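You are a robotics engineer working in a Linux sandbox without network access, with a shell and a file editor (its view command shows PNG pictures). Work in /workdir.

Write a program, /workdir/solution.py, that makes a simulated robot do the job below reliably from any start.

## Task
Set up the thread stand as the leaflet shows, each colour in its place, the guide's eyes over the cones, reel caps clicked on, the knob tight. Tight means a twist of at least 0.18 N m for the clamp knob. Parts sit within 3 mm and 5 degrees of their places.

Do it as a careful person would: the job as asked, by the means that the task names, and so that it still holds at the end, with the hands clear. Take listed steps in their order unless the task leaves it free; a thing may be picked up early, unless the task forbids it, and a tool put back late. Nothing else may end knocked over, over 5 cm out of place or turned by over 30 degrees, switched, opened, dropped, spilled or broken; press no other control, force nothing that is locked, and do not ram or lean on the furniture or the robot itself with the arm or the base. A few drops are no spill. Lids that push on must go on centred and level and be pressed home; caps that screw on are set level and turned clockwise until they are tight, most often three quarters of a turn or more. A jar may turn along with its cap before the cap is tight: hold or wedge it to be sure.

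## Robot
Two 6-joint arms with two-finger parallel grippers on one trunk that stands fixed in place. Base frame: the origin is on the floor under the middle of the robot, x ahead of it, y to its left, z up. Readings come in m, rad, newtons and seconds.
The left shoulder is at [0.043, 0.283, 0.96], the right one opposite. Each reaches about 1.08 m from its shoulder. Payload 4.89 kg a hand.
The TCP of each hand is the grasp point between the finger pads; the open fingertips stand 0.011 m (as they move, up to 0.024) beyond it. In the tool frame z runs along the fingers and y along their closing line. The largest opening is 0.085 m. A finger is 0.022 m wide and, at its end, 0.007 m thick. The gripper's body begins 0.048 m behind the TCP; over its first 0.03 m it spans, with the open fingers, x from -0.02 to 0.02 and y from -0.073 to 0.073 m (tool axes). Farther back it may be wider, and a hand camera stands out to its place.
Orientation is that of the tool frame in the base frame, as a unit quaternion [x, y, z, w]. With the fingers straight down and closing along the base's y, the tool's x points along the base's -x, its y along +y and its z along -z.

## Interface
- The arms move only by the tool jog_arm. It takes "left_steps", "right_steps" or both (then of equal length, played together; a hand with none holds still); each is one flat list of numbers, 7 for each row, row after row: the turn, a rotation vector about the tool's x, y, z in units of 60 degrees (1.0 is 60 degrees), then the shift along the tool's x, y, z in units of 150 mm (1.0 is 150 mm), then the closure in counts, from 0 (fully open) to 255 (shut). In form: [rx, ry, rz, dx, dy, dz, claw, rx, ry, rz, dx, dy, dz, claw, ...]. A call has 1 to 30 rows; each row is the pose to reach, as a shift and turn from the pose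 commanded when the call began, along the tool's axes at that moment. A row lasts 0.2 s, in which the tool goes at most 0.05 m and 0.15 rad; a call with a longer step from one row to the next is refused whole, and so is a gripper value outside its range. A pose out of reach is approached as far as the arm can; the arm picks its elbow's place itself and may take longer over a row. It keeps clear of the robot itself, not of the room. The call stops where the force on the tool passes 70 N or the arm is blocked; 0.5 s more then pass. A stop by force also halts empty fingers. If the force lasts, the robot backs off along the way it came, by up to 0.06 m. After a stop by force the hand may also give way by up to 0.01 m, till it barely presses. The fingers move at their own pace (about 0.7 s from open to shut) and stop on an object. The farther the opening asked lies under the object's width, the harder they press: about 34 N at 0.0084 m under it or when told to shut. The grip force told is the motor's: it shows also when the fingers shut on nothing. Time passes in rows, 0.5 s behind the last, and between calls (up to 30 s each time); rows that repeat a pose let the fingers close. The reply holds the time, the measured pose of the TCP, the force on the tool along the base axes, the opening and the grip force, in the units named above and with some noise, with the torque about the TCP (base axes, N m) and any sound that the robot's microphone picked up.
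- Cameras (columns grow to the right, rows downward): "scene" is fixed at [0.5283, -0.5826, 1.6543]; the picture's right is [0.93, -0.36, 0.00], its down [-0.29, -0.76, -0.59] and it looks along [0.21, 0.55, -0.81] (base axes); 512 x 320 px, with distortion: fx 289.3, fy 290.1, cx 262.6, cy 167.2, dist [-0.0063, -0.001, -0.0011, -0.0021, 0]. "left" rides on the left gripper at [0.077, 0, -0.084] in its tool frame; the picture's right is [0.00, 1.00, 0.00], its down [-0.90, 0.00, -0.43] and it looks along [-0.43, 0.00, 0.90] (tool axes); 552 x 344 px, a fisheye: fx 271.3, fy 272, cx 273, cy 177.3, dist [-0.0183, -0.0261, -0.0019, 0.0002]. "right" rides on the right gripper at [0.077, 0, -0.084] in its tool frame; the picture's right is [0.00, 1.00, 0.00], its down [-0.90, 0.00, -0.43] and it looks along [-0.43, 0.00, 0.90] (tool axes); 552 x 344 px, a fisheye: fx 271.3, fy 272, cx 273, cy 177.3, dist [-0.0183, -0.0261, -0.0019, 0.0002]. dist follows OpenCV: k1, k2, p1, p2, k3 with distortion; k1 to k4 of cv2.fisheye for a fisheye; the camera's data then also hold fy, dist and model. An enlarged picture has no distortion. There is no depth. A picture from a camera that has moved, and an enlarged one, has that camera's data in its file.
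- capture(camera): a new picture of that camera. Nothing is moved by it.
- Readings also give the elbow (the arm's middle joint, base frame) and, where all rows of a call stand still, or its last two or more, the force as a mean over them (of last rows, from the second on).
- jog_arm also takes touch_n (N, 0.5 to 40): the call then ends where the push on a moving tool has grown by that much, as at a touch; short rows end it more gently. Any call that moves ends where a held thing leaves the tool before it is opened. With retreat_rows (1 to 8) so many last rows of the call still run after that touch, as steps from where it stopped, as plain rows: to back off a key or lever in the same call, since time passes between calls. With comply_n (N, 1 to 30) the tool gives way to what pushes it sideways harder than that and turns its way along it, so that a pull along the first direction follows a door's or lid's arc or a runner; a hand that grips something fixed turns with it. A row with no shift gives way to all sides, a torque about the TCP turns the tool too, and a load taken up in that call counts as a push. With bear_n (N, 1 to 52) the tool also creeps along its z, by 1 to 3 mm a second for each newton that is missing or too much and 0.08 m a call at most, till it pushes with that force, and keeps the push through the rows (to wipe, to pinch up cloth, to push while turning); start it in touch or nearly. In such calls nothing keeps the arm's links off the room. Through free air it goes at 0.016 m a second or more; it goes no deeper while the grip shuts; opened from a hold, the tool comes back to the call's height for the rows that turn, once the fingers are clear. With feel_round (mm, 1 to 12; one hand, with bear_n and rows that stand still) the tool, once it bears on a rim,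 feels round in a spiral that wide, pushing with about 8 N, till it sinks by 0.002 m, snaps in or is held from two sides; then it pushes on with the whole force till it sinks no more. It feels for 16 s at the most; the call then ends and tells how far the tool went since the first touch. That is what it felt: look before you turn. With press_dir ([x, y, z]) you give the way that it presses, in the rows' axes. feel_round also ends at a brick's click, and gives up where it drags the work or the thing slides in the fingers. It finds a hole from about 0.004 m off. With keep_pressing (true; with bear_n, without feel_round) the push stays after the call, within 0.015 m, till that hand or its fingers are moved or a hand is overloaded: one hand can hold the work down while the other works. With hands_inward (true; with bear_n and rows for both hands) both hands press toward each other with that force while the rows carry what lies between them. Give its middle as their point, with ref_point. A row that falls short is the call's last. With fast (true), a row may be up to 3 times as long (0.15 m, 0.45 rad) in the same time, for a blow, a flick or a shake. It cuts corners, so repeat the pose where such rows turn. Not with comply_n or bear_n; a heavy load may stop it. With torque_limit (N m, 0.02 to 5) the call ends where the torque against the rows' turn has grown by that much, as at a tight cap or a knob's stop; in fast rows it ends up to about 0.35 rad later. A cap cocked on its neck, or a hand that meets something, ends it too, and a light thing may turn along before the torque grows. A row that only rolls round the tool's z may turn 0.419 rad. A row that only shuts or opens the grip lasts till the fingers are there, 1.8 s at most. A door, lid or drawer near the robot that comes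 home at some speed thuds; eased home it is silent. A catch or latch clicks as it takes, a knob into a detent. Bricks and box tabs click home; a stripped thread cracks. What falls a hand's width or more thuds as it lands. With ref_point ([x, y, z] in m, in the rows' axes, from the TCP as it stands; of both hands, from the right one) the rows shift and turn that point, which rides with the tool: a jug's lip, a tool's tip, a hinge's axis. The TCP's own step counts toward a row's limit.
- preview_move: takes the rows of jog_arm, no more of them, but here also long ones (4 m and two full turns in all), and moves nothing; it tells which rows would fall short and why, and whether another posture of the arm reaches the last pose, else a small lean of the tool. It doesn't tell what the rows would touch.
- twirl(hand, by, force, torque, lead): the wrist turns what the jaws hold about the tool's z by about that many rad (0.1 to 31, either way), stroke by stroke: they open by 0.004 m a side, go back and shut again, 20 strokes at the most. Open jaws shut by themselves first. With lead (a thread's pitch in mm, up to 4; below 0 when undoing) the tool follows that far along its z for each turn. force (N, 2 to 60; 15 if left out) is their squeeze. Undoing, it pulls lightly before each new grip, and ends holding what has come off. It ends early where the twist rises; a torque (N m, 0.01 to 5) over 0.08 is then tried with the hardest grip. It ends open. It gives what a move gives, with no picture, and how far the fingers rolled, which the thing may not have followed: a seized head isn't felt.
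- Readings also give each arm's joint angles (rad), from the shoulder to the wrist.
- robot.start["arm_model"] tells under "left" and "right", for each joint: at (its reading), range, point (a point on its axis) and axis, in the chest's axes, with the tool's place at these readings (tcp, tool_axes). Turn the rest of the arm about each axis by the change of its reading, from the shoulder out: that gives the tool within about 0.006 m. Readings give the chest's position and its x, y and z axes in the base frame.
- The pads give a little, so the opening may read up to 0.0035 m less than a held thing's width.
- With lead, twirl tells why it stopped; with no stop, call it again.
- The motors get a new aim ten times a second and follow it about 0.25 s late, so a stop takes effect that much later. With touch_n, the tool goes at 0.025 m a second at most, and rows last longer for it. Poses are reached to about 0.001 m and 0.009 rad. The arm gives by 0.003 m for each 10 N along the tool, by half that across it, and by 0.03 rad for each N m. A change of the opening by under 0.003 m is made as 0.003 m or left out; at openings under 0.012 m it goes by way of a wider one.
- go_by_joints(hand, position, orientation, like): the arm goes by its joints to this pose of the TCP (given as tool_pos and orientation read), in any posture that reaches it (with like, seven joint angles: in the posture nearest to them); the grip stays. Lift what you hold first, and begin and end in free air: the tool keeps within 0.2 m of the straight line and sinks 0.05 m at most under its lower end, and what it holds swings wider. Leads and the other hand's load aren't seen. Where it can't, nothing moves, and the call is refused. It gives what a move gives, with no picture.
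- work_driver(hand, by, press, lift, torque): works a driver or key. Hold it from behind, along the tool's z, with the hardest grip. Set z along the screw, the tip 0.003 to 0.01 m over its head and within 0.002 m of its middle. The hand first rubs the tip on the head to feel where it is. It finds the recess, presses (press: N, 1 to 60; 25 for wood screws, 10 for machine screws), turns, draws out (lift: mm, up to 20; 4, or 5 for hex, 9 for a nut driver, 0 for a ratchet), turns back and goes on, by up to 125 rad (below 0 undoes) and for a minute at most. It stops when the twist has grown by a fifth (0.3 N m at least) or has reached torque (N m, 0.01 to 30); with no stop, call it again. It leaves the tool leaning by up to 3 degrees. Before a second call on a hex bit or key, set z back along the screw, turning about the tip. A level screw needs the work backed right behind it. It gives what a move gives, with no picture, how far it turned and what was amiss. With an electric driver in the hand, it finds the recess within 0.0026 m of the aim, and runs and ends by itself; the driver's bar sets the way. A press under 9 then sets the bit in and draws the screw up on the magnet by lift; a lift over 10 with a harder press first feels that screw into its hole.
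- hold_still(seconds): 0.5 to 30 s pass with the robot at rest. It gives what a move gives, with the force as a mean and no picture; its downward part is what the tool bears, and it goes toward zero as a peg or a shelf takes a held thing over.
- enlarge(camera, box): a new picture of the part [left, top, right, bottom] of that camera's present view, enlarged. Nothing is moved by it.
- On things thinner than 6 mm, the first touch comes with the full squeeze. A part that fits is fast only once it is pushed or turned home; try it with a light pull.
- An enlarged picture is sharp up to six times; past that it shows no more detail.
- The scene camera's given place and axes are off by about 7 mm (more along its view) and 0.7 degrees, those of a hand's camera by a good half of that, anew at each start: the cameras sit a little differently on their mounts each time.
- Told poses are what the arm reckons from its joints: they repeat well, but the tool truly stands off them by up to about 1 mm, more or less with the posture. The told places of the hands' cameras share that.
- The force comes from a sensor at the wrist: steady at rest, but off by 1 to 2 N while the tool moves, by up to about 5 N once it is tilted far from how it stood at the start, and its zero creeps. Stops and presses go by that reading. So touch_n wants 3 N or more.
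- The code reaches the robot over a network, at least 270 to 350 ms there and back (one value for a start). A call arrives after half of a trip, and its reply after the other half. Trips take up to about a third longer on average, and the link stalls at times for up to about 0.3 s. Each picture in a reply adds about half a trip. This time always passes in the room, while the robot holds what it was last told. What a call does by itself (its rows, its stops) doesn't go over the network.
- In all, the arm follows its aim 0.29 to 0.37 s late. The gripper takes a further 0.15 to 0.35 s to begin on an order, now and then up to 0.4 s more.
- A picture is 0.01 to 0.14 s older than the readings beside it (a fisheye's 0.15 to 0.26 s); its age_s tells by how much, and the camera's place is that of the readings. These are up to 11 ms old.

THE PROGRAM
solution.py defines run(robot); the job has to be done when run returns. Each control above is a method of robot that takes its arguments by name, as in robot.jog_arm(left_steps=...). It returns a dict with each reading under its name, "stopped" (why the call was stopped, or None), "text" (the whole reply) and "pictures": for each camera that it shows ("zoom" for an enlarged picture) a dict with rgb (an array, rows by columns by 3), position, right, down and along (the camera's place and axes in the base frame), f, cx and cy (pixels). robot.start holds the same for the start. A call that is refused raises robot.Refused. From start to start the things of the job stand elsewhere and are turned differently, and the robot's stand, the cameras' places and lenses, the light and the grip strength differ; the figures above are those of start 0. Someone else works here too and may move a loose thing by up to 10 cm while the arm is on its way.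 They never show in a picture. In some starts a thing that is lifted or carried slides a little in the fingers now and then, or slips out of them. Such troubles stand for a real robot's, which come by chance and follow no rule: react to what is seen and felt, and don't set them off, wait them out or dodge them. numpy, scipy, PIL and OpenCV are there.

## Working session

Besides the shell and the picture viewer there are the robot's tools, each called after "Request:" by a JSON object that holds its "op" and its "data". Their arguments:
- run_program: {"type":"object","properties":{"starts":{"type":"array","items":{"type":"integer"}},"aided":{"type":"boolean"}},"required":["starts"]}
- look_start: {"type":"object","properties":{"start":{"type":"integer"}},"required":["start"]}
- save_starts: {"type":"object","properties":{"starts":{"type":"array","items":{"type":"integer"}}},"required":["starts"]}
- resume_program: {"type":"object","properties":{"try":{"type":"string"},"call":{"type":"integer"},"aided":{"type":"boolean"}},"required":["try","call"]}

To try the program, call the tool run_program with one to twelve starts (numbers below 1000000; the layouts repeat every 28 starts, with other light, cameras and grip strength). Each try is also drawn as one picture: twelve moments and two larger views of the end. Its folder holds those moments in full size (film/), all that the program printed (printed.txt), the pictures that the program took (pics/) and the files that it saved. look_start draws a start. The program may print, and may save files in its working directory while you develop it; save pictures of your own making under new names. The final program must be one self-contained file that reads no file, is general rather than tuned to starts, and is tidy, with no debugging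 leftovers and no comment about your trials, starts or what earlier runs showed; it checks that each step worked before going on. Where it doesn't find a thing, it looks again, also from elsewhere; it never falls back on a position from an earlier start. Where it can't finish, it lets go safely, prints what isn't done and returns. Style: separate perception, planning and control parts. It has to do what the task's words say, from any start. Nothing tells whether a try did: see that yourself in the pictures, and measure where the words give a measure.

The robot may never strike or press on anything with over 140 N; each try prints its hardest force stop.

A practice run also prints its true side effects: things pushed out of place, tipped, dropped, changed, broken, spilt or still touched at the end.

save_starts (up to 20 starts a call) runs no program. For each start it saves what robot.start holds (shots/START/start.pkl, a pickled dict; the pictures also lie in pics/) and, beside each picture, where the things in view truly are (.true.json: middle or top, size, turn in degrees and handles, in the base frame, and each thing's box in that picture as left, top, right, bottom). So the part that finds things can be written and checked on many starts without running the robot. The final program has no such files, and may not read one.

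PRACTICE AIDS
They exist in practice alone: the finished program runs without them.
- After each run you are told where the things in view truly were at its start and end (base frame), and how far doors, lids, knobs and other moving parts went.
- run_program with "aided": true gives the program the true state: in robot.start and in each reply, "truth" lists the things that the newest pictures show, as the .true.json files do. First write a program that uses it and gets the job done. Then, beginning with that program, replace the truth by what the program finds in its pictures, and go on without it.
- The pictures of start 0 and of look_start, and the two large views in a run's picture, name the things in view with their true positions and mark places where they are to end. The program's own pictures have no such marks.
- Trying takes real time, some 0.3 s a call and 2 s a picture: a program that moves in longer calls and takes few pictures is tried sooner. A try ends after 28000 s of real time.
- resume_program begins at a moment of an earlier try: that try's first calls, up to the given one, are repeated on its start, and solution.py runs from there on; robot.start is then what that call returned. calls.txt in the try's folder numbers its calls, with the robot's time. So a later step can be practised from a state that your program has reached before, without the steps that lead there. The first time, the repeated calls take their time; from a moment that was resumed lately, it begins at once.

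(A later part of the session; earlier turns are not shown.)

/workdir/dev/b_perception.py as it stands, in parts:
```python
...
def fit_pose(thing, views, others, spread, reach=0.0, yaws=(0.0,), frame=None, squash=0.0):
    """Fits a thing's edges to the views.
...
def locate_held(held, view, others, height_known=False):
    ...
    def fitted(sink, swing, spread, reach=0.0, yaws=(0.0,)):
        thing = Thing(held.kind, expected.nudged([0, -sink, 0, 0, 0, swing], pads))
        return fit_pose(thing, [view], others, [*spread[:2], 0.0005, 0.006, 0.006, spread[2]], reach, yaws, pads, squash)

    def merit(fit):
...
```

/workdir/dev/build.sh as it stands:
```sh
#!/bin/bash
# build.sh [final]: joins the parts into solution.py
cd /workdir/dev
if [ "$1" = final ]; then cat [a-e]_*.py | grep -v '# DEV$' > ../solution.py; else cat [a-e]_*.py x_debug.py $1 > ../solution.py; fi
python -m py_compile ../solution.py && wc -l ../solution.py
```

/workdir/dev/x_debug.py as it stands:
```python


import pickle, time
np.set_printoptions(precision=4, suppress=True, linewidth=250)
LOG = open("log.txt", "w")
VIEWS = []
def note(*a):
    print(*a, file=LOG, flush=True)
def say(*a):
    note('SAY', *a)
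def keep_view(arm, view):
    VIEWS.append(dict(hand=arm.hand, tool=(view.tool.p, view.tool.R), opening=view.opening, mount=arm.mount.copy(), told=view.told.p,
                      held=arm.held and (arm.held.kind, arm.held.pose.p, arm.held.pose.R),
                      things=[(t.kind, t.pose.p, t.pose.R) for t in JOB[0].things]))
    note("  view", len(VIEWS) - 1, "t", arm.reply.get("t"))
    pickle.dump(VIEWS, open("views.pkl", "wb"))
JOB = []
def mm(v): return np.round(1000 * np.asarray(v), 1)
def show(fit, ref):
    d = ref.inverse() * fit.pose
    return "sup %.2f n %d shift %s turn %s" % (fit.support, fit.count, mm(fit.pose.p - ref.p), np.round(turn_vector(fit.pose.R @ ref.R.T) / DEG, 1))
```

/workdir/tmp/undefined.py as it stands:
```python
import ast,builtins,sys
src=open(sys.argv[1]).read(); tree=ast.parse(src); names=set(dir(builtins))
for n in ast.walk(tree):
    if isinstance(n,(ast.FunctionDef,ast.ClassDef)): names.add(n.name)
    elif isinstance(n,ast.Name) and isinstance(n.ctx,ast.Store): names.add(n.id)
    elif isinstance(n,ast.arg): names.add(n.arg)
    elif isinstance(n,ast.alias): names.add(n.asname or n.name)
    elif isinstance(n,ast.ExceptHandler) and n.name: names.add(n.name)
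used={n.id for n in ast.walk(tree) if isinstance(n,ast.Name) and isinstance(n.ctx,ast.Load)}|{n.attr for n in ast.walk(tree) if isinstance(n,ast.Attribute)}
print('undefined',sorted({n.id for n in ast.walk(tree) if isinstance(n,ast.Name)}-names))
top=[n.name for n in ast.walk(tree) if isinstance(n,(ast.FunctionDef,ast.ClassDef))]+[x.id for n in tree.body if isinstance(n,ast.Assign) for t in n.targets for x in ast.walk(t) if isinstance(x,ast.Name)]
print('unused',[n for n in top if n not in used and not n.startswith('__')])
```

View /workdir/runs/025_start10/film.png

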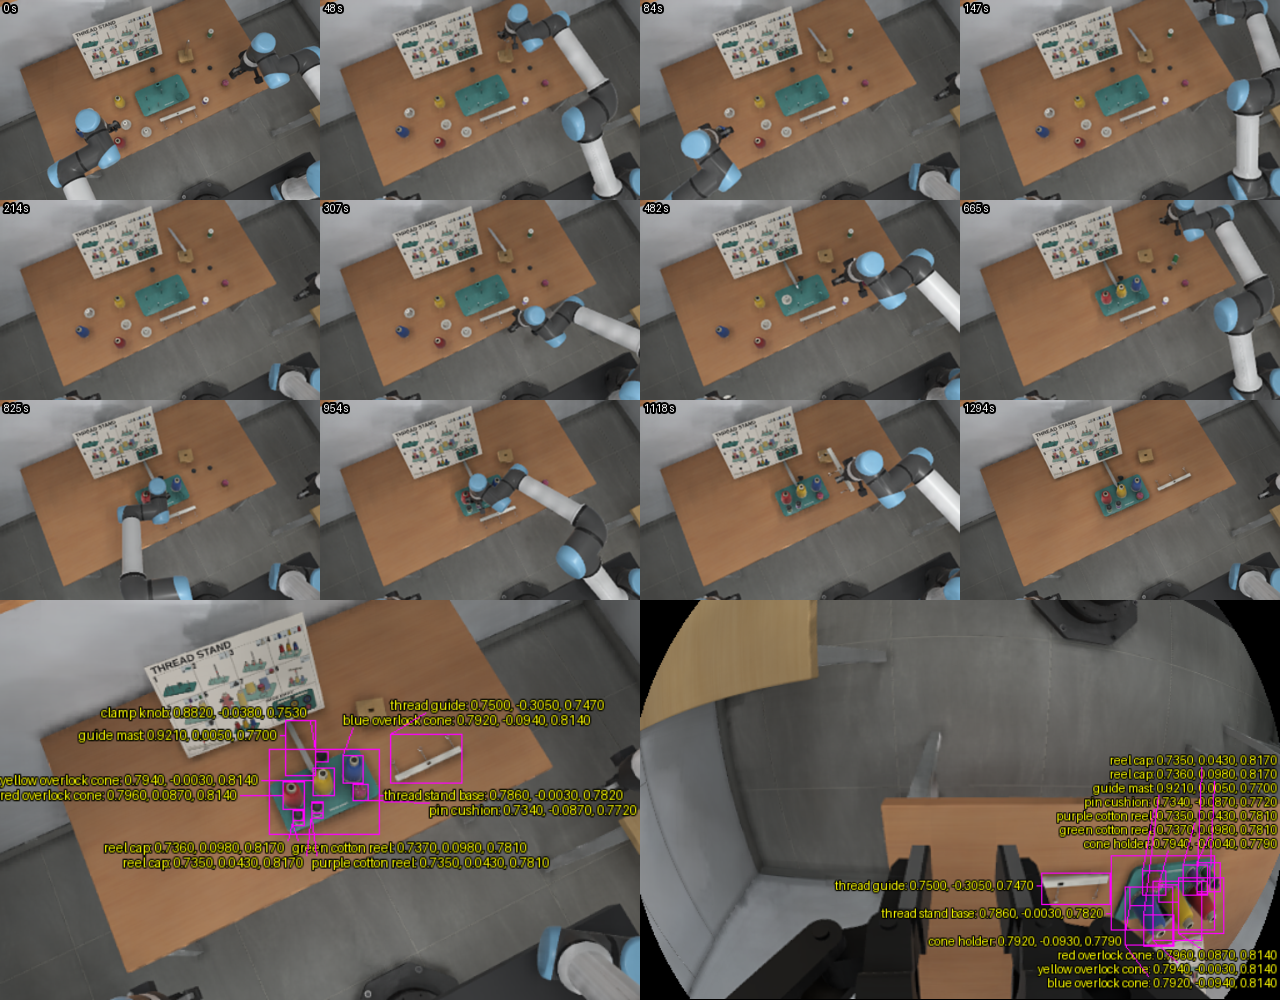

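View /workdir/runs/025_start25/film.png

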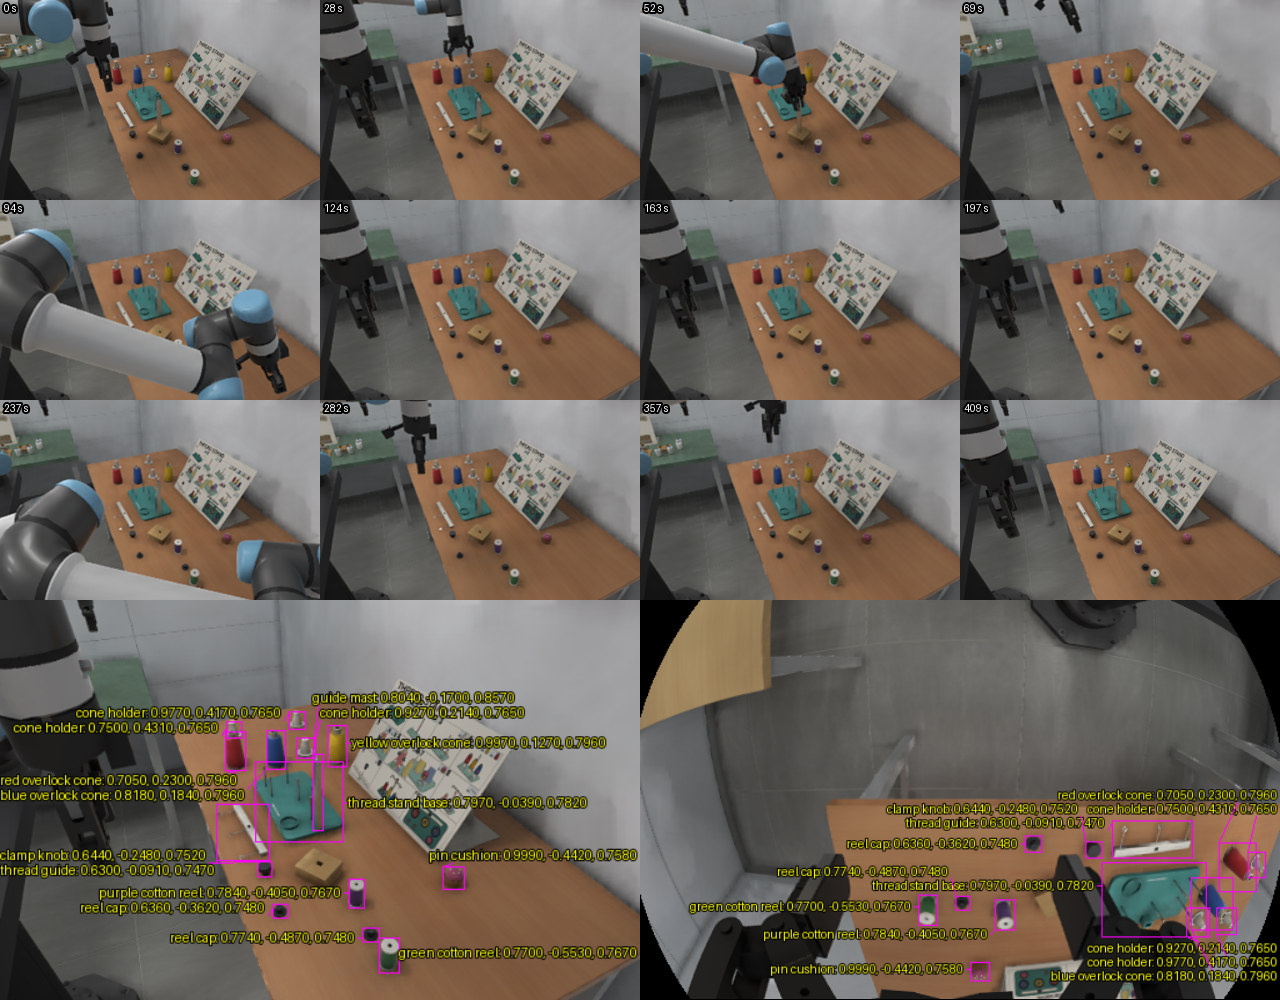

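```bash
cd /workdir; python - <<'E'
import re
p='dev/b_perception.py'; s=open(p).read()
old='''        return fit_pose(thing, [view], others, [*spread[:2], 0.0005, 0.006, 0.006, spread[2]], reach, yaws, pads, squash)
'''
new='''        spread = [*spread[:2], 0.0005, 0.006, 0.006, spread[2]]
        return fit_pose(thing, [view], others, spread, reach, yaws, pads, squash)
'''
assert old in s
open(p,'w').write(s.replace(old,new))
E
dev/build.sh final; python tmp/undefined.py solution.py; awk 'length>120 {print FILENAME": "FNR": "length}' solution.py; grep -n "note(\|say(\|JOB\|self.info\|self.tries\|DEV" solution.py; cp solution.py tmp/final_v1.py
```

```text
2215 ../solution.py
undefined []
unused ['run']
```

Request:
{"op": "run_program", "data": {"starts": [168,170,172,174,177,178,179,180,182,185,192,183]}}

```text
start 168: the program ran to its end; ended at 1131 s after 509 calls; force stops 0; side effects: none; picture: runs/026_start168/film.png
truly, at the start (base frame, m): thread stand base middle [0.8, 0.034, 0.782], turned -86.0 degrees; cone holder middle [0.802, 0.322, 0.765], turned -60.0 degrees; cone holder middle [0.643, 0.265, 0.765], turned -168.0 degrees; cone holder middle [0.682, 0.366, 0.765], turned -71.0 degrees; red overlock cone middle [0.836, 0.478, 0.796], turned 150.0 degrees; yellow overlock cone middle [0.711, 0.474, 0.796], turned -37.0 degrees; blue overlock cone middle [0.968, 0.331, 0.796], turned 147.0 degrees; green cotton reel middle [0.892, -0.436, 0.767], turned 107.0 degrees; purple cotton reel middle [0.861, -0.333, 0.767], turned 36.0 degrees; pin cushion middle [0.712, -0.306, 0.758], turned -17.0 degrees; guide mast middle [0.848, -0.189, 0.849], turned -104.0 degrees; thread guide middle [0.645, 0.037, 0.747],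 turned -86.0 degrees; reel cap middle [0.699, -0.418, 0.748], turned 113.0 degrees; reel cap middle [0.851, -0.277, 0.748], turned 162.0 degrees; clamp knob middle [0.944, -0.088, 0.752], turned -18.0 degrees; mast block middle [0.848, -0.189, 0.756], turned -104.0 degrees
truly, at the end (base frame, m): thread stand base middle [0.8, 0.034, 0.782], turned -86.0 degrees; cone holder middle [0.815, -0.056, 0.779], turned -75.0 degrees; cone holder middle [0.801, 0.124, 0.779], turned 176.0 degrees; cone holder middle [0.808, 0.034, 0.779], turned 144.0 degrees; red overlock cone middle [0.802, 0.124, 0.814], turned 123.0 degrees; yellow overlock cone middle [0.807, 0.035, 0.814], turned -93.0 degrees; blue overlock cone middle [0.814, -0.056, 0.814], turned 110.0 degrees; green cotton reel middle [0.742, 0.129, 0.781], turned 83.0 degrees; purple cotton reel middle [0.745, 0.075, 0.781], turned 40.0 degrees; pin cushion middle [0.756, -0.055, 0.772], turned -14.0 degrees; guide mast middle [0.858, 0.038, 0.857], turned -85.0 degrees; thread guide middle [0.834, 0.036, 0.941], turned -86.0 degrees; reel cap middle [0.741, 0.13, 0.817], turned 117.0 degrees; reel cap middle [0.745, 0.075, 0.817], turned 97.0 degrees; clamp knob middle [0.858, 0.038, 0.96], turned -117.0 degrees
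blue cone: the left arm was stopped: stopped in row 5 (left hand): the held thing left the tool; the commanded pose is now the measured one
The thread stand is set up.

start 170: the program ran to its end; ended at 946 s after 405 calls; force stops 0; side effects: none; picture: runs/026_start170/film.png
truly, at the start (base frame, m): thread stand base middle [0.763, 0.014, 0.782], turned 89.0 degrees; cone holder middle [0.705, 0.211, 0.765], turned -135.0 degrees; cone holder middle [0.905, 0.229, 0.765], turned -68.0 degrees; cone holder middle [0.696, 0.352, 0.765], turned 123.0 degrees; red overlock cone middle [0.838, 0.442, 0.796], turned 156.0 degrees; yellow overlock cone middle [0.962, 0.052, 0.796], turned 18.0 degrees; blue overlock cone middle [1.008, 0.245, 0.796], turned 133.0 degrees; green cotton reel middle [0.912, -0.094, 0.767], turned -107.0 degrees; purple cotton reel middle [0.959, -0.18, 0.767], turned -93.0 degrees; pin cushion middle [0.949, -0.435, 0.758], turned 96.0 degrees; guide mast middle [0.867, -0.276, 0.849], turned -100.0 degrees; thread guide middle [0.612, -0.034, 0.747], turned 94.0 degrees; reel cap middle [0.888, -0.405, 0.748], turned 154.0 degrees; reel cap middle [0.787, -0.214, 0.748], turned -114.0 degrees; clamp knob middle [0.741, -0.313, 0.752], turned 16.0 degrees; mast block middle [0.867, -0.276, 0.756], turned -100.0 degrees
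truly, at the end (base frame, m): thread stand base middle [0.762, 0.014, 0.782], turned 89.0 degrees; cone holder middle [0.752, -0.076, 0.779], turned -147.0 degrees; cone holder middle [0.756, 0.104, 0.779], turned -79.0 degrees; cone holder middle [0.754, 0.014, 0.779], turned 152.0 degrees; red overlock cone middle [0.751, -0.075, 0.814], turned 115.0 degrees; yellow overlock cone middle [0.754, 0.014, 0.814], turned -103.0 degrees; blue overlock cone middle [0.756, 0.104, 0.814], turned 132.0 degrees; green cotton reel middle [0.812, -0.088, 0.781], turned 32.0 degrees; purple cotton reel middle [0.814, -0.032, 0.781], turned -113.0 degrees; pin cushion middle [0.814, 0.097, 0.772], turned 124.0 degrees; guide mast middle [0.704, 0.016, 0.857], turned -91.0 degrees; thread guide middle [0.728, 0.015, 0.941], turned 88.0 degrees; reel cap middle [0.812, -0.088, 0.817], turned 154.0 degrees; reel cap middle [0.813, -0.033, 0.817], turned -125.0 degrees; clamp knob middle [0.704, 0.016, 0.96], turned 31.0 degrees
guide: the guide is not where it was
The thread stand is set up.

start 172: the program ran to its end; ended at 1092 s after 456 calls; force stops 0; side effects: none; picture: runs/026_start172/film.png
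truly, at the start (base frame, m): thread stand base middle [0.861, -0.002, 0.782], turned -87.0 degrees; cone holder middle [0.884, 0.213, 0.765], turned -122.0 degrees; cone holder middle [0.666, 0.37, 0.765], turned -148.0 degrees; cone holder middle [0.713, 0.124, 0.765], turned -29.0 degrees; red overlock cone middle [0.853, 0.451, 0.796], turned -109.0 degrees; yellow overlock cone middle [1.052, 0.322, 0.796], turned -137.0 degrees; blue overlock cone middle [0.786, 0.307, 0.796], turned 153.0 degrees; green cotton reel middle [0.61, -0.43, 0.767], turned 177.0 degrees; purple cotton reel middle [0.973, -0.367, 0.767], turned -113.0 degrees; pin cushion middle [0.808, -0.487, 0.758], turned 40.0 degrees; guide mast middle [0.819, -0.244, 0.849], turned -58.0 degrees; thread guide middle [0.683, -0.065, 0.747], turned -94.0 degrees; reel cap middle [0.63, -0.365, 0.748], turned -25.0 degrees; reel cap middle [0.648, -0.25, 0.748], turned -91.0 degrees; clamp knob middle [0.905, -0.271, 0.752], turned -18.0 degrees
truly, at the end (base frame, m): thread stand base middle [0.861, -0.001, 0.782], turned -87.0 degrees; cone holder middle [0.874, -0.091, 0.779], turned -134.0 degrees; cone holder middle [0.864, 0.089, 0.779], turned -175.0 degrees; cone holder middle [0.869, -0.001, 0.779], turned -137.0 degrees; red overlock cone middle [0.864, 0.089, 0.814], turned -147.0 degrees; yellow overlock cone middle [0.87, 0.0, 0.814], turned -141.0 degrees; blue overlock cone middle [0.874, -0.091, 0.814], turned 123.0 degrees; green cotton reel middle [0.803, 0.096, 0.781], turned 179.0 degrees; purple cotton reel middle [0.806, 0.04, 0.781], turned -101.0 degrees; pin cushion middle [0.815, -0.089, 0.772], turned 66.0 degrees; guide mast middle [0.919, 0.002, 0.857],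 turned -87.0 degrees; thread guide middle [0.896, 0.001, 0.941], turned -87.0 degrees; reel cap middle [0.806, 0.04, 0.817], turned -22.0 degrees; reel cap middle [0.803, 0.095, 0.817], turned -65.0 degrees; clamp knob middle [0.919, 0.002, 0.96], turned -29.0 degrees
red cone: the left arm was stopped: stopped in row 5 (left hand): the held thing left the tool; the commanded pose is now the measured one
yellow cone: something has been moved
knob: the knob is not where it was
The thread stand is set up.

start 174: the program ran to its end; ended at 936 s after 403 calls; force stops 0; side effects: none; picture: runs/026_start174/film.png
truly, at the start (base frame, m): thread stand base middle [0.793, 0.006, 0.782], turned -87.0 degrees; cone holder middle [0.807, 0.533, 0.765], turned 96.0 degrees; cone holder middle [0.844, 0.231, 0.765], turned 56.0 degrees; cone holder middle [0.806, 0.439, 0.765], turned -137.0 degrees; red overlock cone middle [0.938, 0.048, 0.796], turned 53.0 degrees; yellow overlock cone middle [0.919, 0.457, 0.796], turned -8.0 degrees; blue overlock cone middle [0.686, 0.339, 0.796], turned -12.0 degrees; green cotton reel middle [0.605, -0.181, 0.767], turned -69.0 degrees; purple cotton reel middle [0.854, -0.366, 0.767], turned 83.0 degrees; pin cushion middle [1.038, -0.333, 0.758], turned -90.0 degrees; guide mast middle [0.764, -0.272, 0.849], turned -91.0 degrees; thread guide middle [0.619, 0.081, 0.747], turned -89.0 degrees; reel cap middle [0.841, -0.277, 0.748], turned 26.0 degrees; reel cap middle [0.955, -0.135, 0.748], turned -36.0 degrees; clamp knob middle [0.683, -0.243, 0.752], turned -15.0 degrees; mast block middle [0.764, -0.272, 0.756], turned -91.0 degrees
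truly, at the end (base frame, m): thread stand base middle [0.793, 0.006, 0.782], turned -87.0 degrees; cone holder middle [0.796, 0.097, 0.779], turned 59.0 degrees; cone holder middle [0.806, -0.083, 0.779], turned 39.0 degrees; cone holder middle [0.8, 0.006, 0.779], turned 77.0 degrees; red overlock cone middle [0.796, 0.097, 0.814], turned 46.0 degrees; yellow overlock cone middle [0.8, 0.006, 0.814], turned -54.0 degrees; blue overlock cone middle [0.805, -0.083, 0.814], turned -54.0 degrees; green cotton reel middle [0.735, 0.103, 0.781], turned -56.0 degrees; purple cotton reel middle [0.738, 0.049, 0.781], turned 96.0 degrees; pin cushion middle [0.747, -0.082, 0.772], turned -111.0 degrees; guide mast middle [0.851, 0.009, 0.857], turned -87.0 degrees; thread guide middle [0.827, 0.008, 0.941], turned -87.0 degrees; reel cap middle [0.735, 0.103, 0.817], turned 19.0 degrees; reel cap middle [0.738, 0.048, 0.817], turned -3.0 degrees; clamp knob middle [0.851, 0.009, 0.96], turned -29.0 degrees
blue cone: the left arm was stopped: stopped in row 5 (left hand): the held thing left the tool; the commanded pose is now the measured one
The thread stand is set up.

start 177: the program ran to its end; ended at 956 s after 380 calls; force stops 0; side effects: none; picture: runs/026_start177/film.png
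truly, at the start (base frame, m): thread stand base middle [0.817, -0.023, 0.782], turned 92.0 degrees; cone holder middle [0.895, 0.236, 0.765], turned 127.0 degrees; cone holder middle [0.653, 0.165, 0.765], turned -71.0 degrees; cone holder middle [0.661, 0.31, 0.765], turned -137.0 degrees; red overlock cone middle [0.761, 0.369, 0.796], turned -118.0 degrees; yellow overlock cone middle [0.776, 0.484, 0.796], turned -51.0 degrees; blue overlock cone middle [1.049, 0.358, 0.796], turned -167.0 degrees; green cotton reel middle [0.662, -0.451, 0.767], turned -108.0 degrees; purple cotton reel middle [0.973, -0.005, 0.767], turned 168.0 degrees; pin cushion middle [0.916, -0.316, 0.758], turned 23.0 degrees; guide mast middle [0.794, -0.237, 0.849], turned -64.0 degrees; thread guide middle [0.655, -0.143, 0.747], turned 104.0 degrees; reel cap middle [0.661, -0.292, 0.748], turned -121.0 degrees; reel cap middle [0.827, -0.334, 0.748], turned 80.0 degrees; clamp knob middle [0.979, -0.42, 0.752], turned -163.0 degrees; mast block middle [0.794, -0.237, 0.756], turned -64.0 degrees
truly, at the end (base frame, m): thread stand base middle [0.816, -0.023, 0.782], turned 91.0 degrees; cone holder middle [0.807, 0.067, 0.779], turned 110.0 degrees; cone holder middle [0.81, -0.113, 0.779], turned -119.0 degrees; cone holder middle [0.808, -0.024, 0.779], turned -95.0 degrees; red overlock cone middle [0.811, -0.112, 0.814], turned -156.0 degrees; yellow overlock cone middle [0.808, -0.023, 0.814], turned -69.0 degrees; blue overlock cone middle [0.806, 0.067, 0.814], turned 175.0 degrees; green cotton reel middle [0.871, -0.122, 0.781], turned -117.0 degrees; purple cotton reel middle [0.87, -0.067, 0.781], turned 161.0 degrees; pin cushion middle [0.864, 0.063, 0.772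], turned 105.0 degrees; guide mast middle [0.758, -0.025, 0.857], turned 93.0 degrees; thread guide middle [0.782, -0.024, 0.941], turned 91.0 degrees; reel cap middle [0.87, -0.067, 0.817], turned -71.0 degrees; reel cap middle [0.871, -0.122, 0.817], turned 81.0 degrees; clamp knob middle [0.758, -0.025, 0.96], turned -179.0 degrees
The thread stand is set up.

start 178: the program ran to its end; ended at 858 s after 364 calls; force stops 0; side effects: none; picture: runs/026_start178/film.png
truly, at the start (base frame, m): thread stand base middle [0.786, -0.003, 0.782], turned -91.0 degrees; cone holder middle [0.721, 0.247, 0.765], turned -100.0 degrees; cone holder middle [0.869, 0.403, 0.765], turned 16.0 degrees; cone holder middle [0.636, 0.164, 0.765], turned -92.0 degrees; red overlock cone middle [0.64, 0.314, 0.796], turned -5.0 degrees; yellow overlock cone middle [0.844, 0.227, 0.796], turned 41.0 degrees; blue overlock cone middle [0.778, 0.468, 0.796], turned 47.0 degrees; green cotton reel middle [0.999, -0.423, 0.767], turned 1.0 degrees; purple cotton reel middle [0.646, -0.2, 0.767], turned -126.0 degrees; pin cushion middle [0.692, -0.354, 0.758], turned 116.0 degrees; guide mast middle [0.937, -0.227, 0.849], turned -106.0 degrees; thread guide middle [0.628, -0.033, 0.747], turned -94.0 degrees; reel cap middle [0.815, -0.326, 0.748], turned 158.0 degrees; reel cap middle [0.839, -0.233, 0.748], turned -5.0 degrees; clamp knob middle [0.943, -0.017, 0.752], turned -4.0 degrees
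truly, at the end (base frame, m): thread stand base middle [0.786, -0.003, 0.782], turned -91.0 degrees; cone holder middle [0.792, -0.093, 0.779], turned -123.0 degrees; cone holder middle [0.797, 0.086, 0.779], turned -5.0 degrees; cone holder middle [0.794, -0.004, 0.779], turned 138.0 degrees; red overlock cone middle [0.796, 0.086, 0.814], turned -16.0 degrees; yellow overlock cone middle [0.794, -0.003, 0.814], turned 40.0 degrees; blue overlock cone middle [0.792, -0.093, 0.814], turned 5.0 degrees; green cotton reel middle [0.737, 0.097, 0.781], turned -10.0 degrees; purple cotton reel middle [0.735, 0.043, 0.781], turned -87.0 degrees; pin cushion middle [0.733, -0.087, 0.772], turned 125.0 degrees; guide mast middle [0.844, -0.005, 0.857], turned -91.0 degrees; thread guide middle [0.82, -0.004, 0.941], turned -91.0 degrees; reel cap middle [0.736, 0.098, 0.817], turned 147.0 degrees; reel cap middle [0.735, 0.043, 0.817], turned -17.0 degrees; clamp knob middle [0.844, -0.005, 0.96], turned -22.0 degrees
The thread stand is set up.

start 179: the program ran to its end; ended at 850 s after 361 calls; force stops 0; side effects: none; picture: runs/026_start179/film.png
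truly, at the start (base frame, m): thread stand base middle [0.853, 0.013, 0.782], turned 79.0 degrees; cone holder middle [0.684, 0.156, 0.765], turned 89.0 degrees; cone holder middle [0.63, 0.254, 0.765], turned 30.0 degrees; cone holder middle [0.865, 0.368, 0.765], turned -20.0 degrees; red overlock cone middle [0.973, 0.359, 0.796], turned -49.0 degrees; yellow overlock cone middle [0.935, 0.243, 0.796], turned -135.0 degrees; blue overlock cone middle [0.724, 0.313, 0.796], turned -84.0 degrees; green cotton reel middle [0.706, -0.444, 0.767], turned -100.0 degrees; purple cotton reel middle [0.874, -0.237, 0.767], turned -18.0 degrees; pin cushion middle [0.824, -0.387, 0.758], turned -94.0 degrees; guide mast middle [0.981, -0.222, 0.849], turned -112.0 degrees; thread guide middle [0.662, -0.025, 0.747], turned 81.0 degrees; reel cap middle [0.736, -0.234, 0.748], turned -138.0 degrees; reel cap middle [0.794, -0.236, 0.748], turned 15.0 degrees; clamp knob middle [0.598, -0.207, 0.752], turned -116.0 degrees
truly, at the end (base frame, m): thread stand base middle [0.853, 0.012, 0.782], turned 78.0 degrees; cone holder middle [0.827, -0.074, 0.779], turned 87.0 degrees; cone holder middle [0.845, 0.014, 0.779], turned 97.0 degrees; cone holder middle [0.863, 0.102, 0.779], turned -52.0 degrees; red overlock cone middle [0.828, -0.074, 0.814], turned -71.0 degrees; yellow overlock cone middle [0.846, 0.013, 0.814], turned -146.0 degrees; blue overlock cone middle [0.863, 0.102, 0.814], turned -96.0 degrees; green cotton reel middle [0.884, -0.096, 0.781], turned -91.0 degrees; purple cotton reel middle [0.895, -0.042, 0.781], turned -30.0 degrees; pin cushion middle [0.919, 0.086, 0.772], turned -75.0 degrees; guide mast middle [0.796, 0.024, 0.857], turned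 -101.0 degrees; thread guide middle [0.819, 0.019, 0.941], turned 79.0 degrees; reel cap middle [0.895, -0.042, 0.817], turned -139.0 degrees; reel cap middle [0.884, -0.096, 0.817], turned -6.0 degrees; clamp knob middle [0.796, 0.024, 0.96], turned 163.0 degrees
The thread stand is set up.

start 180: the program ran to its end; ended at 925 s after 370 calls; force stops 0; side effects: none; picture: runs/026_start180/film.png
truly, at the start (base frame, m): thread stand base middle [0.792, 0.005, 0.782], turned 89.0 degrees; cone holder middle [0.928, 0.23, 0.765], turned -96.0 degrees; cone holder middle [0.848, 0.413, 0.765], turned -117.0 degrees; cone holder middle [0.632, 0.326, 0.765], turned -127.0 degrees; red overlock cone middle [0.951, 0.02, 0.796], turned -119.0 degrees; yellow overlock cone middle [0.96, 0.326, 0.796], turned 63.0 degrees; blue overlock cone middle [0.785, 0.296, 0.796], turned -151.0 degrees; green cotton reel middle [0.868, -0.326, 0.767], turned -20.0 degrees; purple cotton reel middle [0.688, -0.207, 0.767], turned -106.0 degrees; pin cushion middle [0.961, -0.139, 0.758], turned 102.0 degrees; guide mast middle [0.835, -0.207, 0.849], turned -99.0 degrees; thread guide middle [0.633, 0.019, 0.747], turned 83.0 degrees; reel cap middle [0.933, -0.244, 0.748], turned -45.0 degrees; reel cap middle [0.807, -0.472, 0.748], turned -137.0 degrees; clamp knob middle [0.737, -0.397, 0.752], turned -72.0 degrees; mast block middle [0.835, -0.207, 0.756], turned -99.0 degrees
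truly, at the end (base frame, m): thread stand base middle [0.791, 0.005, 0.782], turned 89.0 degrees; cone holder middle [0.786, 0.096, 0.779], turned -117.0 degrees; cone holder middle [0.782, -0.084, 0.779], turned -148.0 degrees; cone holder middle [0.783, 0.006, 0.779], turned -89.0 degrees; red overlock cone middle [0.782, -0.085, 0.814], turned -130.0 degrees; yellow overlock cone middle [0.783, 0.005, 0.814], turned -79.0 degrees; blue overlock cone middle [0.786, 0.095, 0.814], turned -159.0 degrees; green cotton reel middle [0.841, -0.096, 0.781], turned -50.0 degrees; purple cotton reel middle [0.843, -0.041, 0.781], turned -117.0 degrees; pin cushion middle [0.844, 0.09, 0.772], turned -29.0 degrees; guide mast middle [0.734, 0.007, 0.857], turned -91.0 degrees; thread guide middle [0.757, 0.006, 0.941], turned 88.0 degrees; reel cap middle [0.842, -0.041, 0.817], turned -47.0 degrees; reel cap middle [0.841, -0.096, 0.817], turned -139.0 degrees; clamp knob middle [0.734, 0.007, 0.96], turned -11.0 degrees
blue cone: the blue cone is not where it was
The thread stand is set up.

start 182: the program ran to its end; ended at 874 s after 373 calls; force stops 0; side effects: none; picture: runs/026_start182/film.png
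truly, at the start (base frame, m): thread stand base middle [0.805, 0.159, 0.782], turned -94.0 degrees; cone holder middle [1.034, 0.464, 0.765], turned 118.0 degrees; cone holder middle [0.635, 0.378, 0.765], turned 29.0 degrees; cone holder middle [0.933, 0.363, 0.765], turned 107.0 degrees; red overlock cone middle [0.708, 0.583, 0.796], turned -7.0 degrees; yellow overlock cone middle [0.841, 0.44, 0.796], turned 69.0 degrees; blue overlock cone middle [0.616, 0.288, 0.796], turned 2.0 degrees; green cotton reel middle [0.754, -0.32, 0.767], turned 92.0 degrees; purple cotton reel middle [0.873, -0.036, 0.767], turned 63.0 degrees; pin cushion middle [0.625, -0.124, 0.758], turned 23.0 degrees; guide mast middle [0.76, -0.172, 0.849], turned -61.0 degrees; thread guide middle [0.648, 0.118, 0.747], turned -80.0 degrees; reel cap middle [0.617, -0.319, 0.748], turned -37.0 degrees; reel cap middle [0.769, -0.078, 0.748], turned 39.0 degrees; clamp knob middle [0.879, -0.105, 0.752], turned -39.0 degrees; mast block middle [0.76, -0.172, 0.756], turned -61.0 degrees
truly, at the end (base frame, m): thread stand base middle [0.804, 0.159, 0.782], turned -94.0 degrees; cone holder middle [0.806, 0.068, 0.779], turned 104.0 degrees; cone holder middle [0.812, 0.158, 0.779], turned -145.0 degrees; cone holder middle [0.819, 0.248, 0.779], turned 93.0 degrees; red overlock cone middle [0.819, 0.248, 0.814], turned -41.0 degrees; yellow overlock cone middle [0.812, 0.158, 0.814], turned 55.0 degrees; blue overlock cone middle [0.806, 0.068, 0.814], turned -12.0 degrees; green cotton reel middle [0.76, 0.262, 0.781], turned 118.0 degrees; purple cotton reel middle [0.756, 0.207, 0.781], turned 78.0 degrees; pin cushion middle [0.748, 0.078, 0.772], turned 39.0 degrees; guide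 mast middle [0.862, 0.155, 0.857], turned -91.0 degrees; thread guide middle [0.839, 0.156, 0.941], turned -94.0 degrees; reel cap middle [0.756, 0.207, 0.817], turned -11.0 degrees; reel cap middle [0.76, 0.262, 0.817], turned 74.0 degrees; clamp knob middle [0.862, 0.155, 0.96], turned -46.0 degrees
The thread stand is set up.

start 185: the program ran to its end; ended at 961 s after 438 calls; force stops 0; side effects: none; picture: runs/026_start185/film.png
truly, at the start (base frame, m): thread stand base middle [0.805, 0.003, 0.782], turned -93.0 degrees; cone holder middle [0.751, 0.211, 0.765], turned -41.0 degrees; cone holder middle [0.955, 0.413, 0.765], turned 86.0 degrees; cone holder middle [0.645, 0.338, 0.765], turned -44.0 degrees; red overlock cone middle [0.873, 0.258, 0.796], turned -126.0 degrees; yellow overlock cone middle [0.811, 0.42, 0.796], turned 63.0 degrees; blue overlock cone middle [0.941, 0.117, 0.796], turned 167.0 degrees; green cotton reel middle [0.609, -0.272, 0.767], turned -172.0 degrees; purple cotton reel middle [0.613, -0.114, 0.767], turned 144.0 degrees; pin cushion middle [0.785, -0.187, 0.758], turned -71.0 degrees; guide mast middle [0.899, -0.197, 0.849], turned -89.0 degrees; thread guide middle [0.626, 0.035, 0.747], turned -75.0 degrees; reel cap middle [0.931, -0.406, 0.748], turned 10.0 degrees; reel cap middle [0.817, -0.341, 0.748], turned -147.0 degrees; clamp knob middle [0.669, -0.452, 0.752], turned 29.0 degrees
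truly, at the end (base frame, m): thread stand base middle [0.804, 0.003, 0.782], turned -93.0 degrees; cone holder middle [0.817, 0.092, 0.779], turned -44.0 degrees; cone holder middle [0.808, -0.087, 0.779], turned 53.0 degrees; cone holder middle [0.813, 0.002, 0.779], turned 164.0 degrees; red overlock cone middle [0.817, 0.092, 0.814], turned -138.0 degrees; yellow overlock cone middle [0.812, 0.002, 0.814], turned 50.0 degrees; blue overlock cone middle [0.808, -0.088, 0.814], turned 154.0 degrees; green cotton reel middle [0.758, 0.105, 0.781], turned -165.0 degrees; purple cotton reel middle [0.755, 0.05, 0.781], turned 171.0 degrees; pin cushion middle [0.75, -0.079, 0.772], turned -124.0 degrees; guide mast middle [0.862, 0.0, 0.857], turned -93.0 degrees; thread guide middle [0.838, 0.001, 0.941], turned -93.0 degrees; reel cap middle [0.757, 0.105, 0.817], turned 6.0 degrees; reel cap middle [0.755, 0.05, 0.817], turned -159.0 degrees; clamp knob middle [0.862, 0.0, 0.96], turned 56.0 degrees
The thread stand is set up.

start 192: the program ran to its end; ended at 892 s after 378 calls; force stops 0; side effects: none; picture: runs/026_start192/film.png
truly, at the start (base frame, m): thread stand base middle [0.798, -0.035, 0.782], turned -90.0 degrees; cone holder middle [0.94, -0.077, 0.765], turned -110.0 degrees; cone holder middle [0.888, 0.188, 0.765], turned 61.0 degrees; cone holder middle [0.858, 0.359, 0.765], turned 122.0 degrees; red overlock cone middle [0.64, 0.171, 0.796], turned 25.0 degrees; yellow overlock cone middle [0.93, 0.063, 0.796], turned -97.0 degrees; blue overlock cone middle [0.792, 0.174, 0.796], turned -129.0 degrees; green cotton reel middle [0.959, -0.295, 0.767], turned -119.0 degrees; purple cotton reel middle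 [0.881, -0.495, 0.767], turned -157.0 degrees; pin cushion middle [0.696, -0.334, 0.758], turned 54.0 degrees; guide mast middle [0.866, -0.249, 0.849], turned -105.0 degrees; thread guide middle [0.636, -0.098, 0.747], turned -93.0 degrees; reel cap middle [0.854, -0.334, 0.748], turned 153.0 degrees; reel cap middle [0.621, -0.301, 0.748], turned 146.0 degrees; clamp knob middle [0.695, -0.399, 0.752], turned 23.0 degrees
truly, at the end (base frame, m): thread stand base middle [0.798, -0.035, 0.782], turned -90.0 degrees; cone holder middle [0.807, -0.126, 0.779], turned -125.0 degrees; cone holder middle [0.805, 0.055, 0.779], turned 51.0 degrees; cone holder middle [0.806, -0.035, 0.779], turned -28.0 degrees; red overlock cone middle [0.806, 0.054, 0.814], turned 15.0 degrees; yellow overlock cone middle [0.806, -0.034, 0.814], turned -97.0 degrees; blue overlock cone middle [0.807, -0.125, 0.814], turned -159.0 degrees; green cotton reel middle [0.746, 0.064, 0.781], turned -149.0 degrees; purple cotton reel middle [0.746, 0.01, 0.781], turned -147.0 degrees; pin cushion middle [0.748, -0.12, 0.772], turned 94.0 degrees; guide mast middle [0.856, -0.035, 0.857], turned -90.0 degrees; thread guide middle [0.833, -0.035, 0.941], turned -90.0 degrees; reel cap middle [0.746, 0.01, 0.817], turned 83.0 degrees; reel cap middle [0.746, 0.065, 0.817], turned 136.0 degrees; clamp knob middle [0.856, -0.035, 0.96], turned 35.0 degrees
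holder: the holder is not where it was
The thread stand is set up.

start 183: the program ran to its end; ended at 1028 s after 413 calls; force stops 0; side effects: none; picture: runs/026_start183/film.png
truly, at the start (base frame, m): thread stand base middle [0.872, -0.032, 0.782], turned 113.0 degrees; cone holder middle [0.665, 0.092, 0.765], turned -10.0 degrees; cone holder middle [0.949, 0.182, 0.765], turned 76.0 degrees; cone holder middle [0.724, 0.332, 0.765], turned 55.0 degrees; red overlock cone middle [0.62, 0.233, 0.796], turned 6.0 degrees; yellow overlock cone middle [0.762, 0.2, 0.796], turned 8.0 degrees; blue overlock cone middle [0.897, 0.387, 0.796], turned 170.0 degrees; green cotton reel middle [0.708, -0.518, 0.767], turned 89.0 degrees; purple cotton reel middle [0.93, -0.475, 0.767], turned 62.0 degrees; pin cushion middle [0.794, -0.387, 0.758], turned -61.0 degrees; guide mast middle [0.885, -0.356, 0.849], turned -94.0 degrees; thread guide middle [0.672, -0.116, 0.747], turned 77.0 degrees; reel cap middle [0.978, -0.245, 0.748], turned 93.0 degrees; reel cap middle [0.853, -0.499, 0.748], turned 116.0 degrees; clamp knob middle [0.724, -0.261, 0.752], turned -5.0 degrees; mast block middle [0.885, -0.356, 0.756], turned -94.0 degrees
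truly, at the end (base frame, m): thread stand base middle [0.872, -0.032, 0.782], turned 113.0 degrees; cone holder middle [0.9, -0.118, 0.779], turned -27.0 degrees; cone holder middle [0.829, 0.048, 0.779], turned 89.0 degrees; cone holder middle [0.864, -0.035, 0.779], turned -43.0 degrees; red overlock cone middle [0.901, -0.117, 0.814], turned -20.0 degrees; yellow overlock cone middle [0.864, -0.035, 0.814], turned 178.0 degrees; blue overlock cone middle [0.829, 0.048, 0.814], turned 143.0 degrees; green cotton reel middle [0.959, -0.103, 0.781], turned 122.0 degrees; purple cotton reel middle [0.937, -0.053, 0.781], turned 96.0 degrees; pin cushion middle [0.884, 0.066, 0.772], turned -125.0 degrees; guide mast middle [0.818, -0.055, 0.857], turned -65.0 degrees; thread guide middle [0.84, -0.046, 0.941], turned 113.0 degrees; reel cap middle [0.959, -0.103, 0.817], turned 106.0 degrees; reel cap middle [0.937, -0.053, 0.817], turned 159.0 degrees; clamp knob middle [0.818, -0.055, 0.96], turned 32.0 degrees
yellow cone: the left arm was stopped: stopped in row 13 (left hand): the held thing left the tool; the commanded pose is now the measured one
The thread stand is set up.
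```

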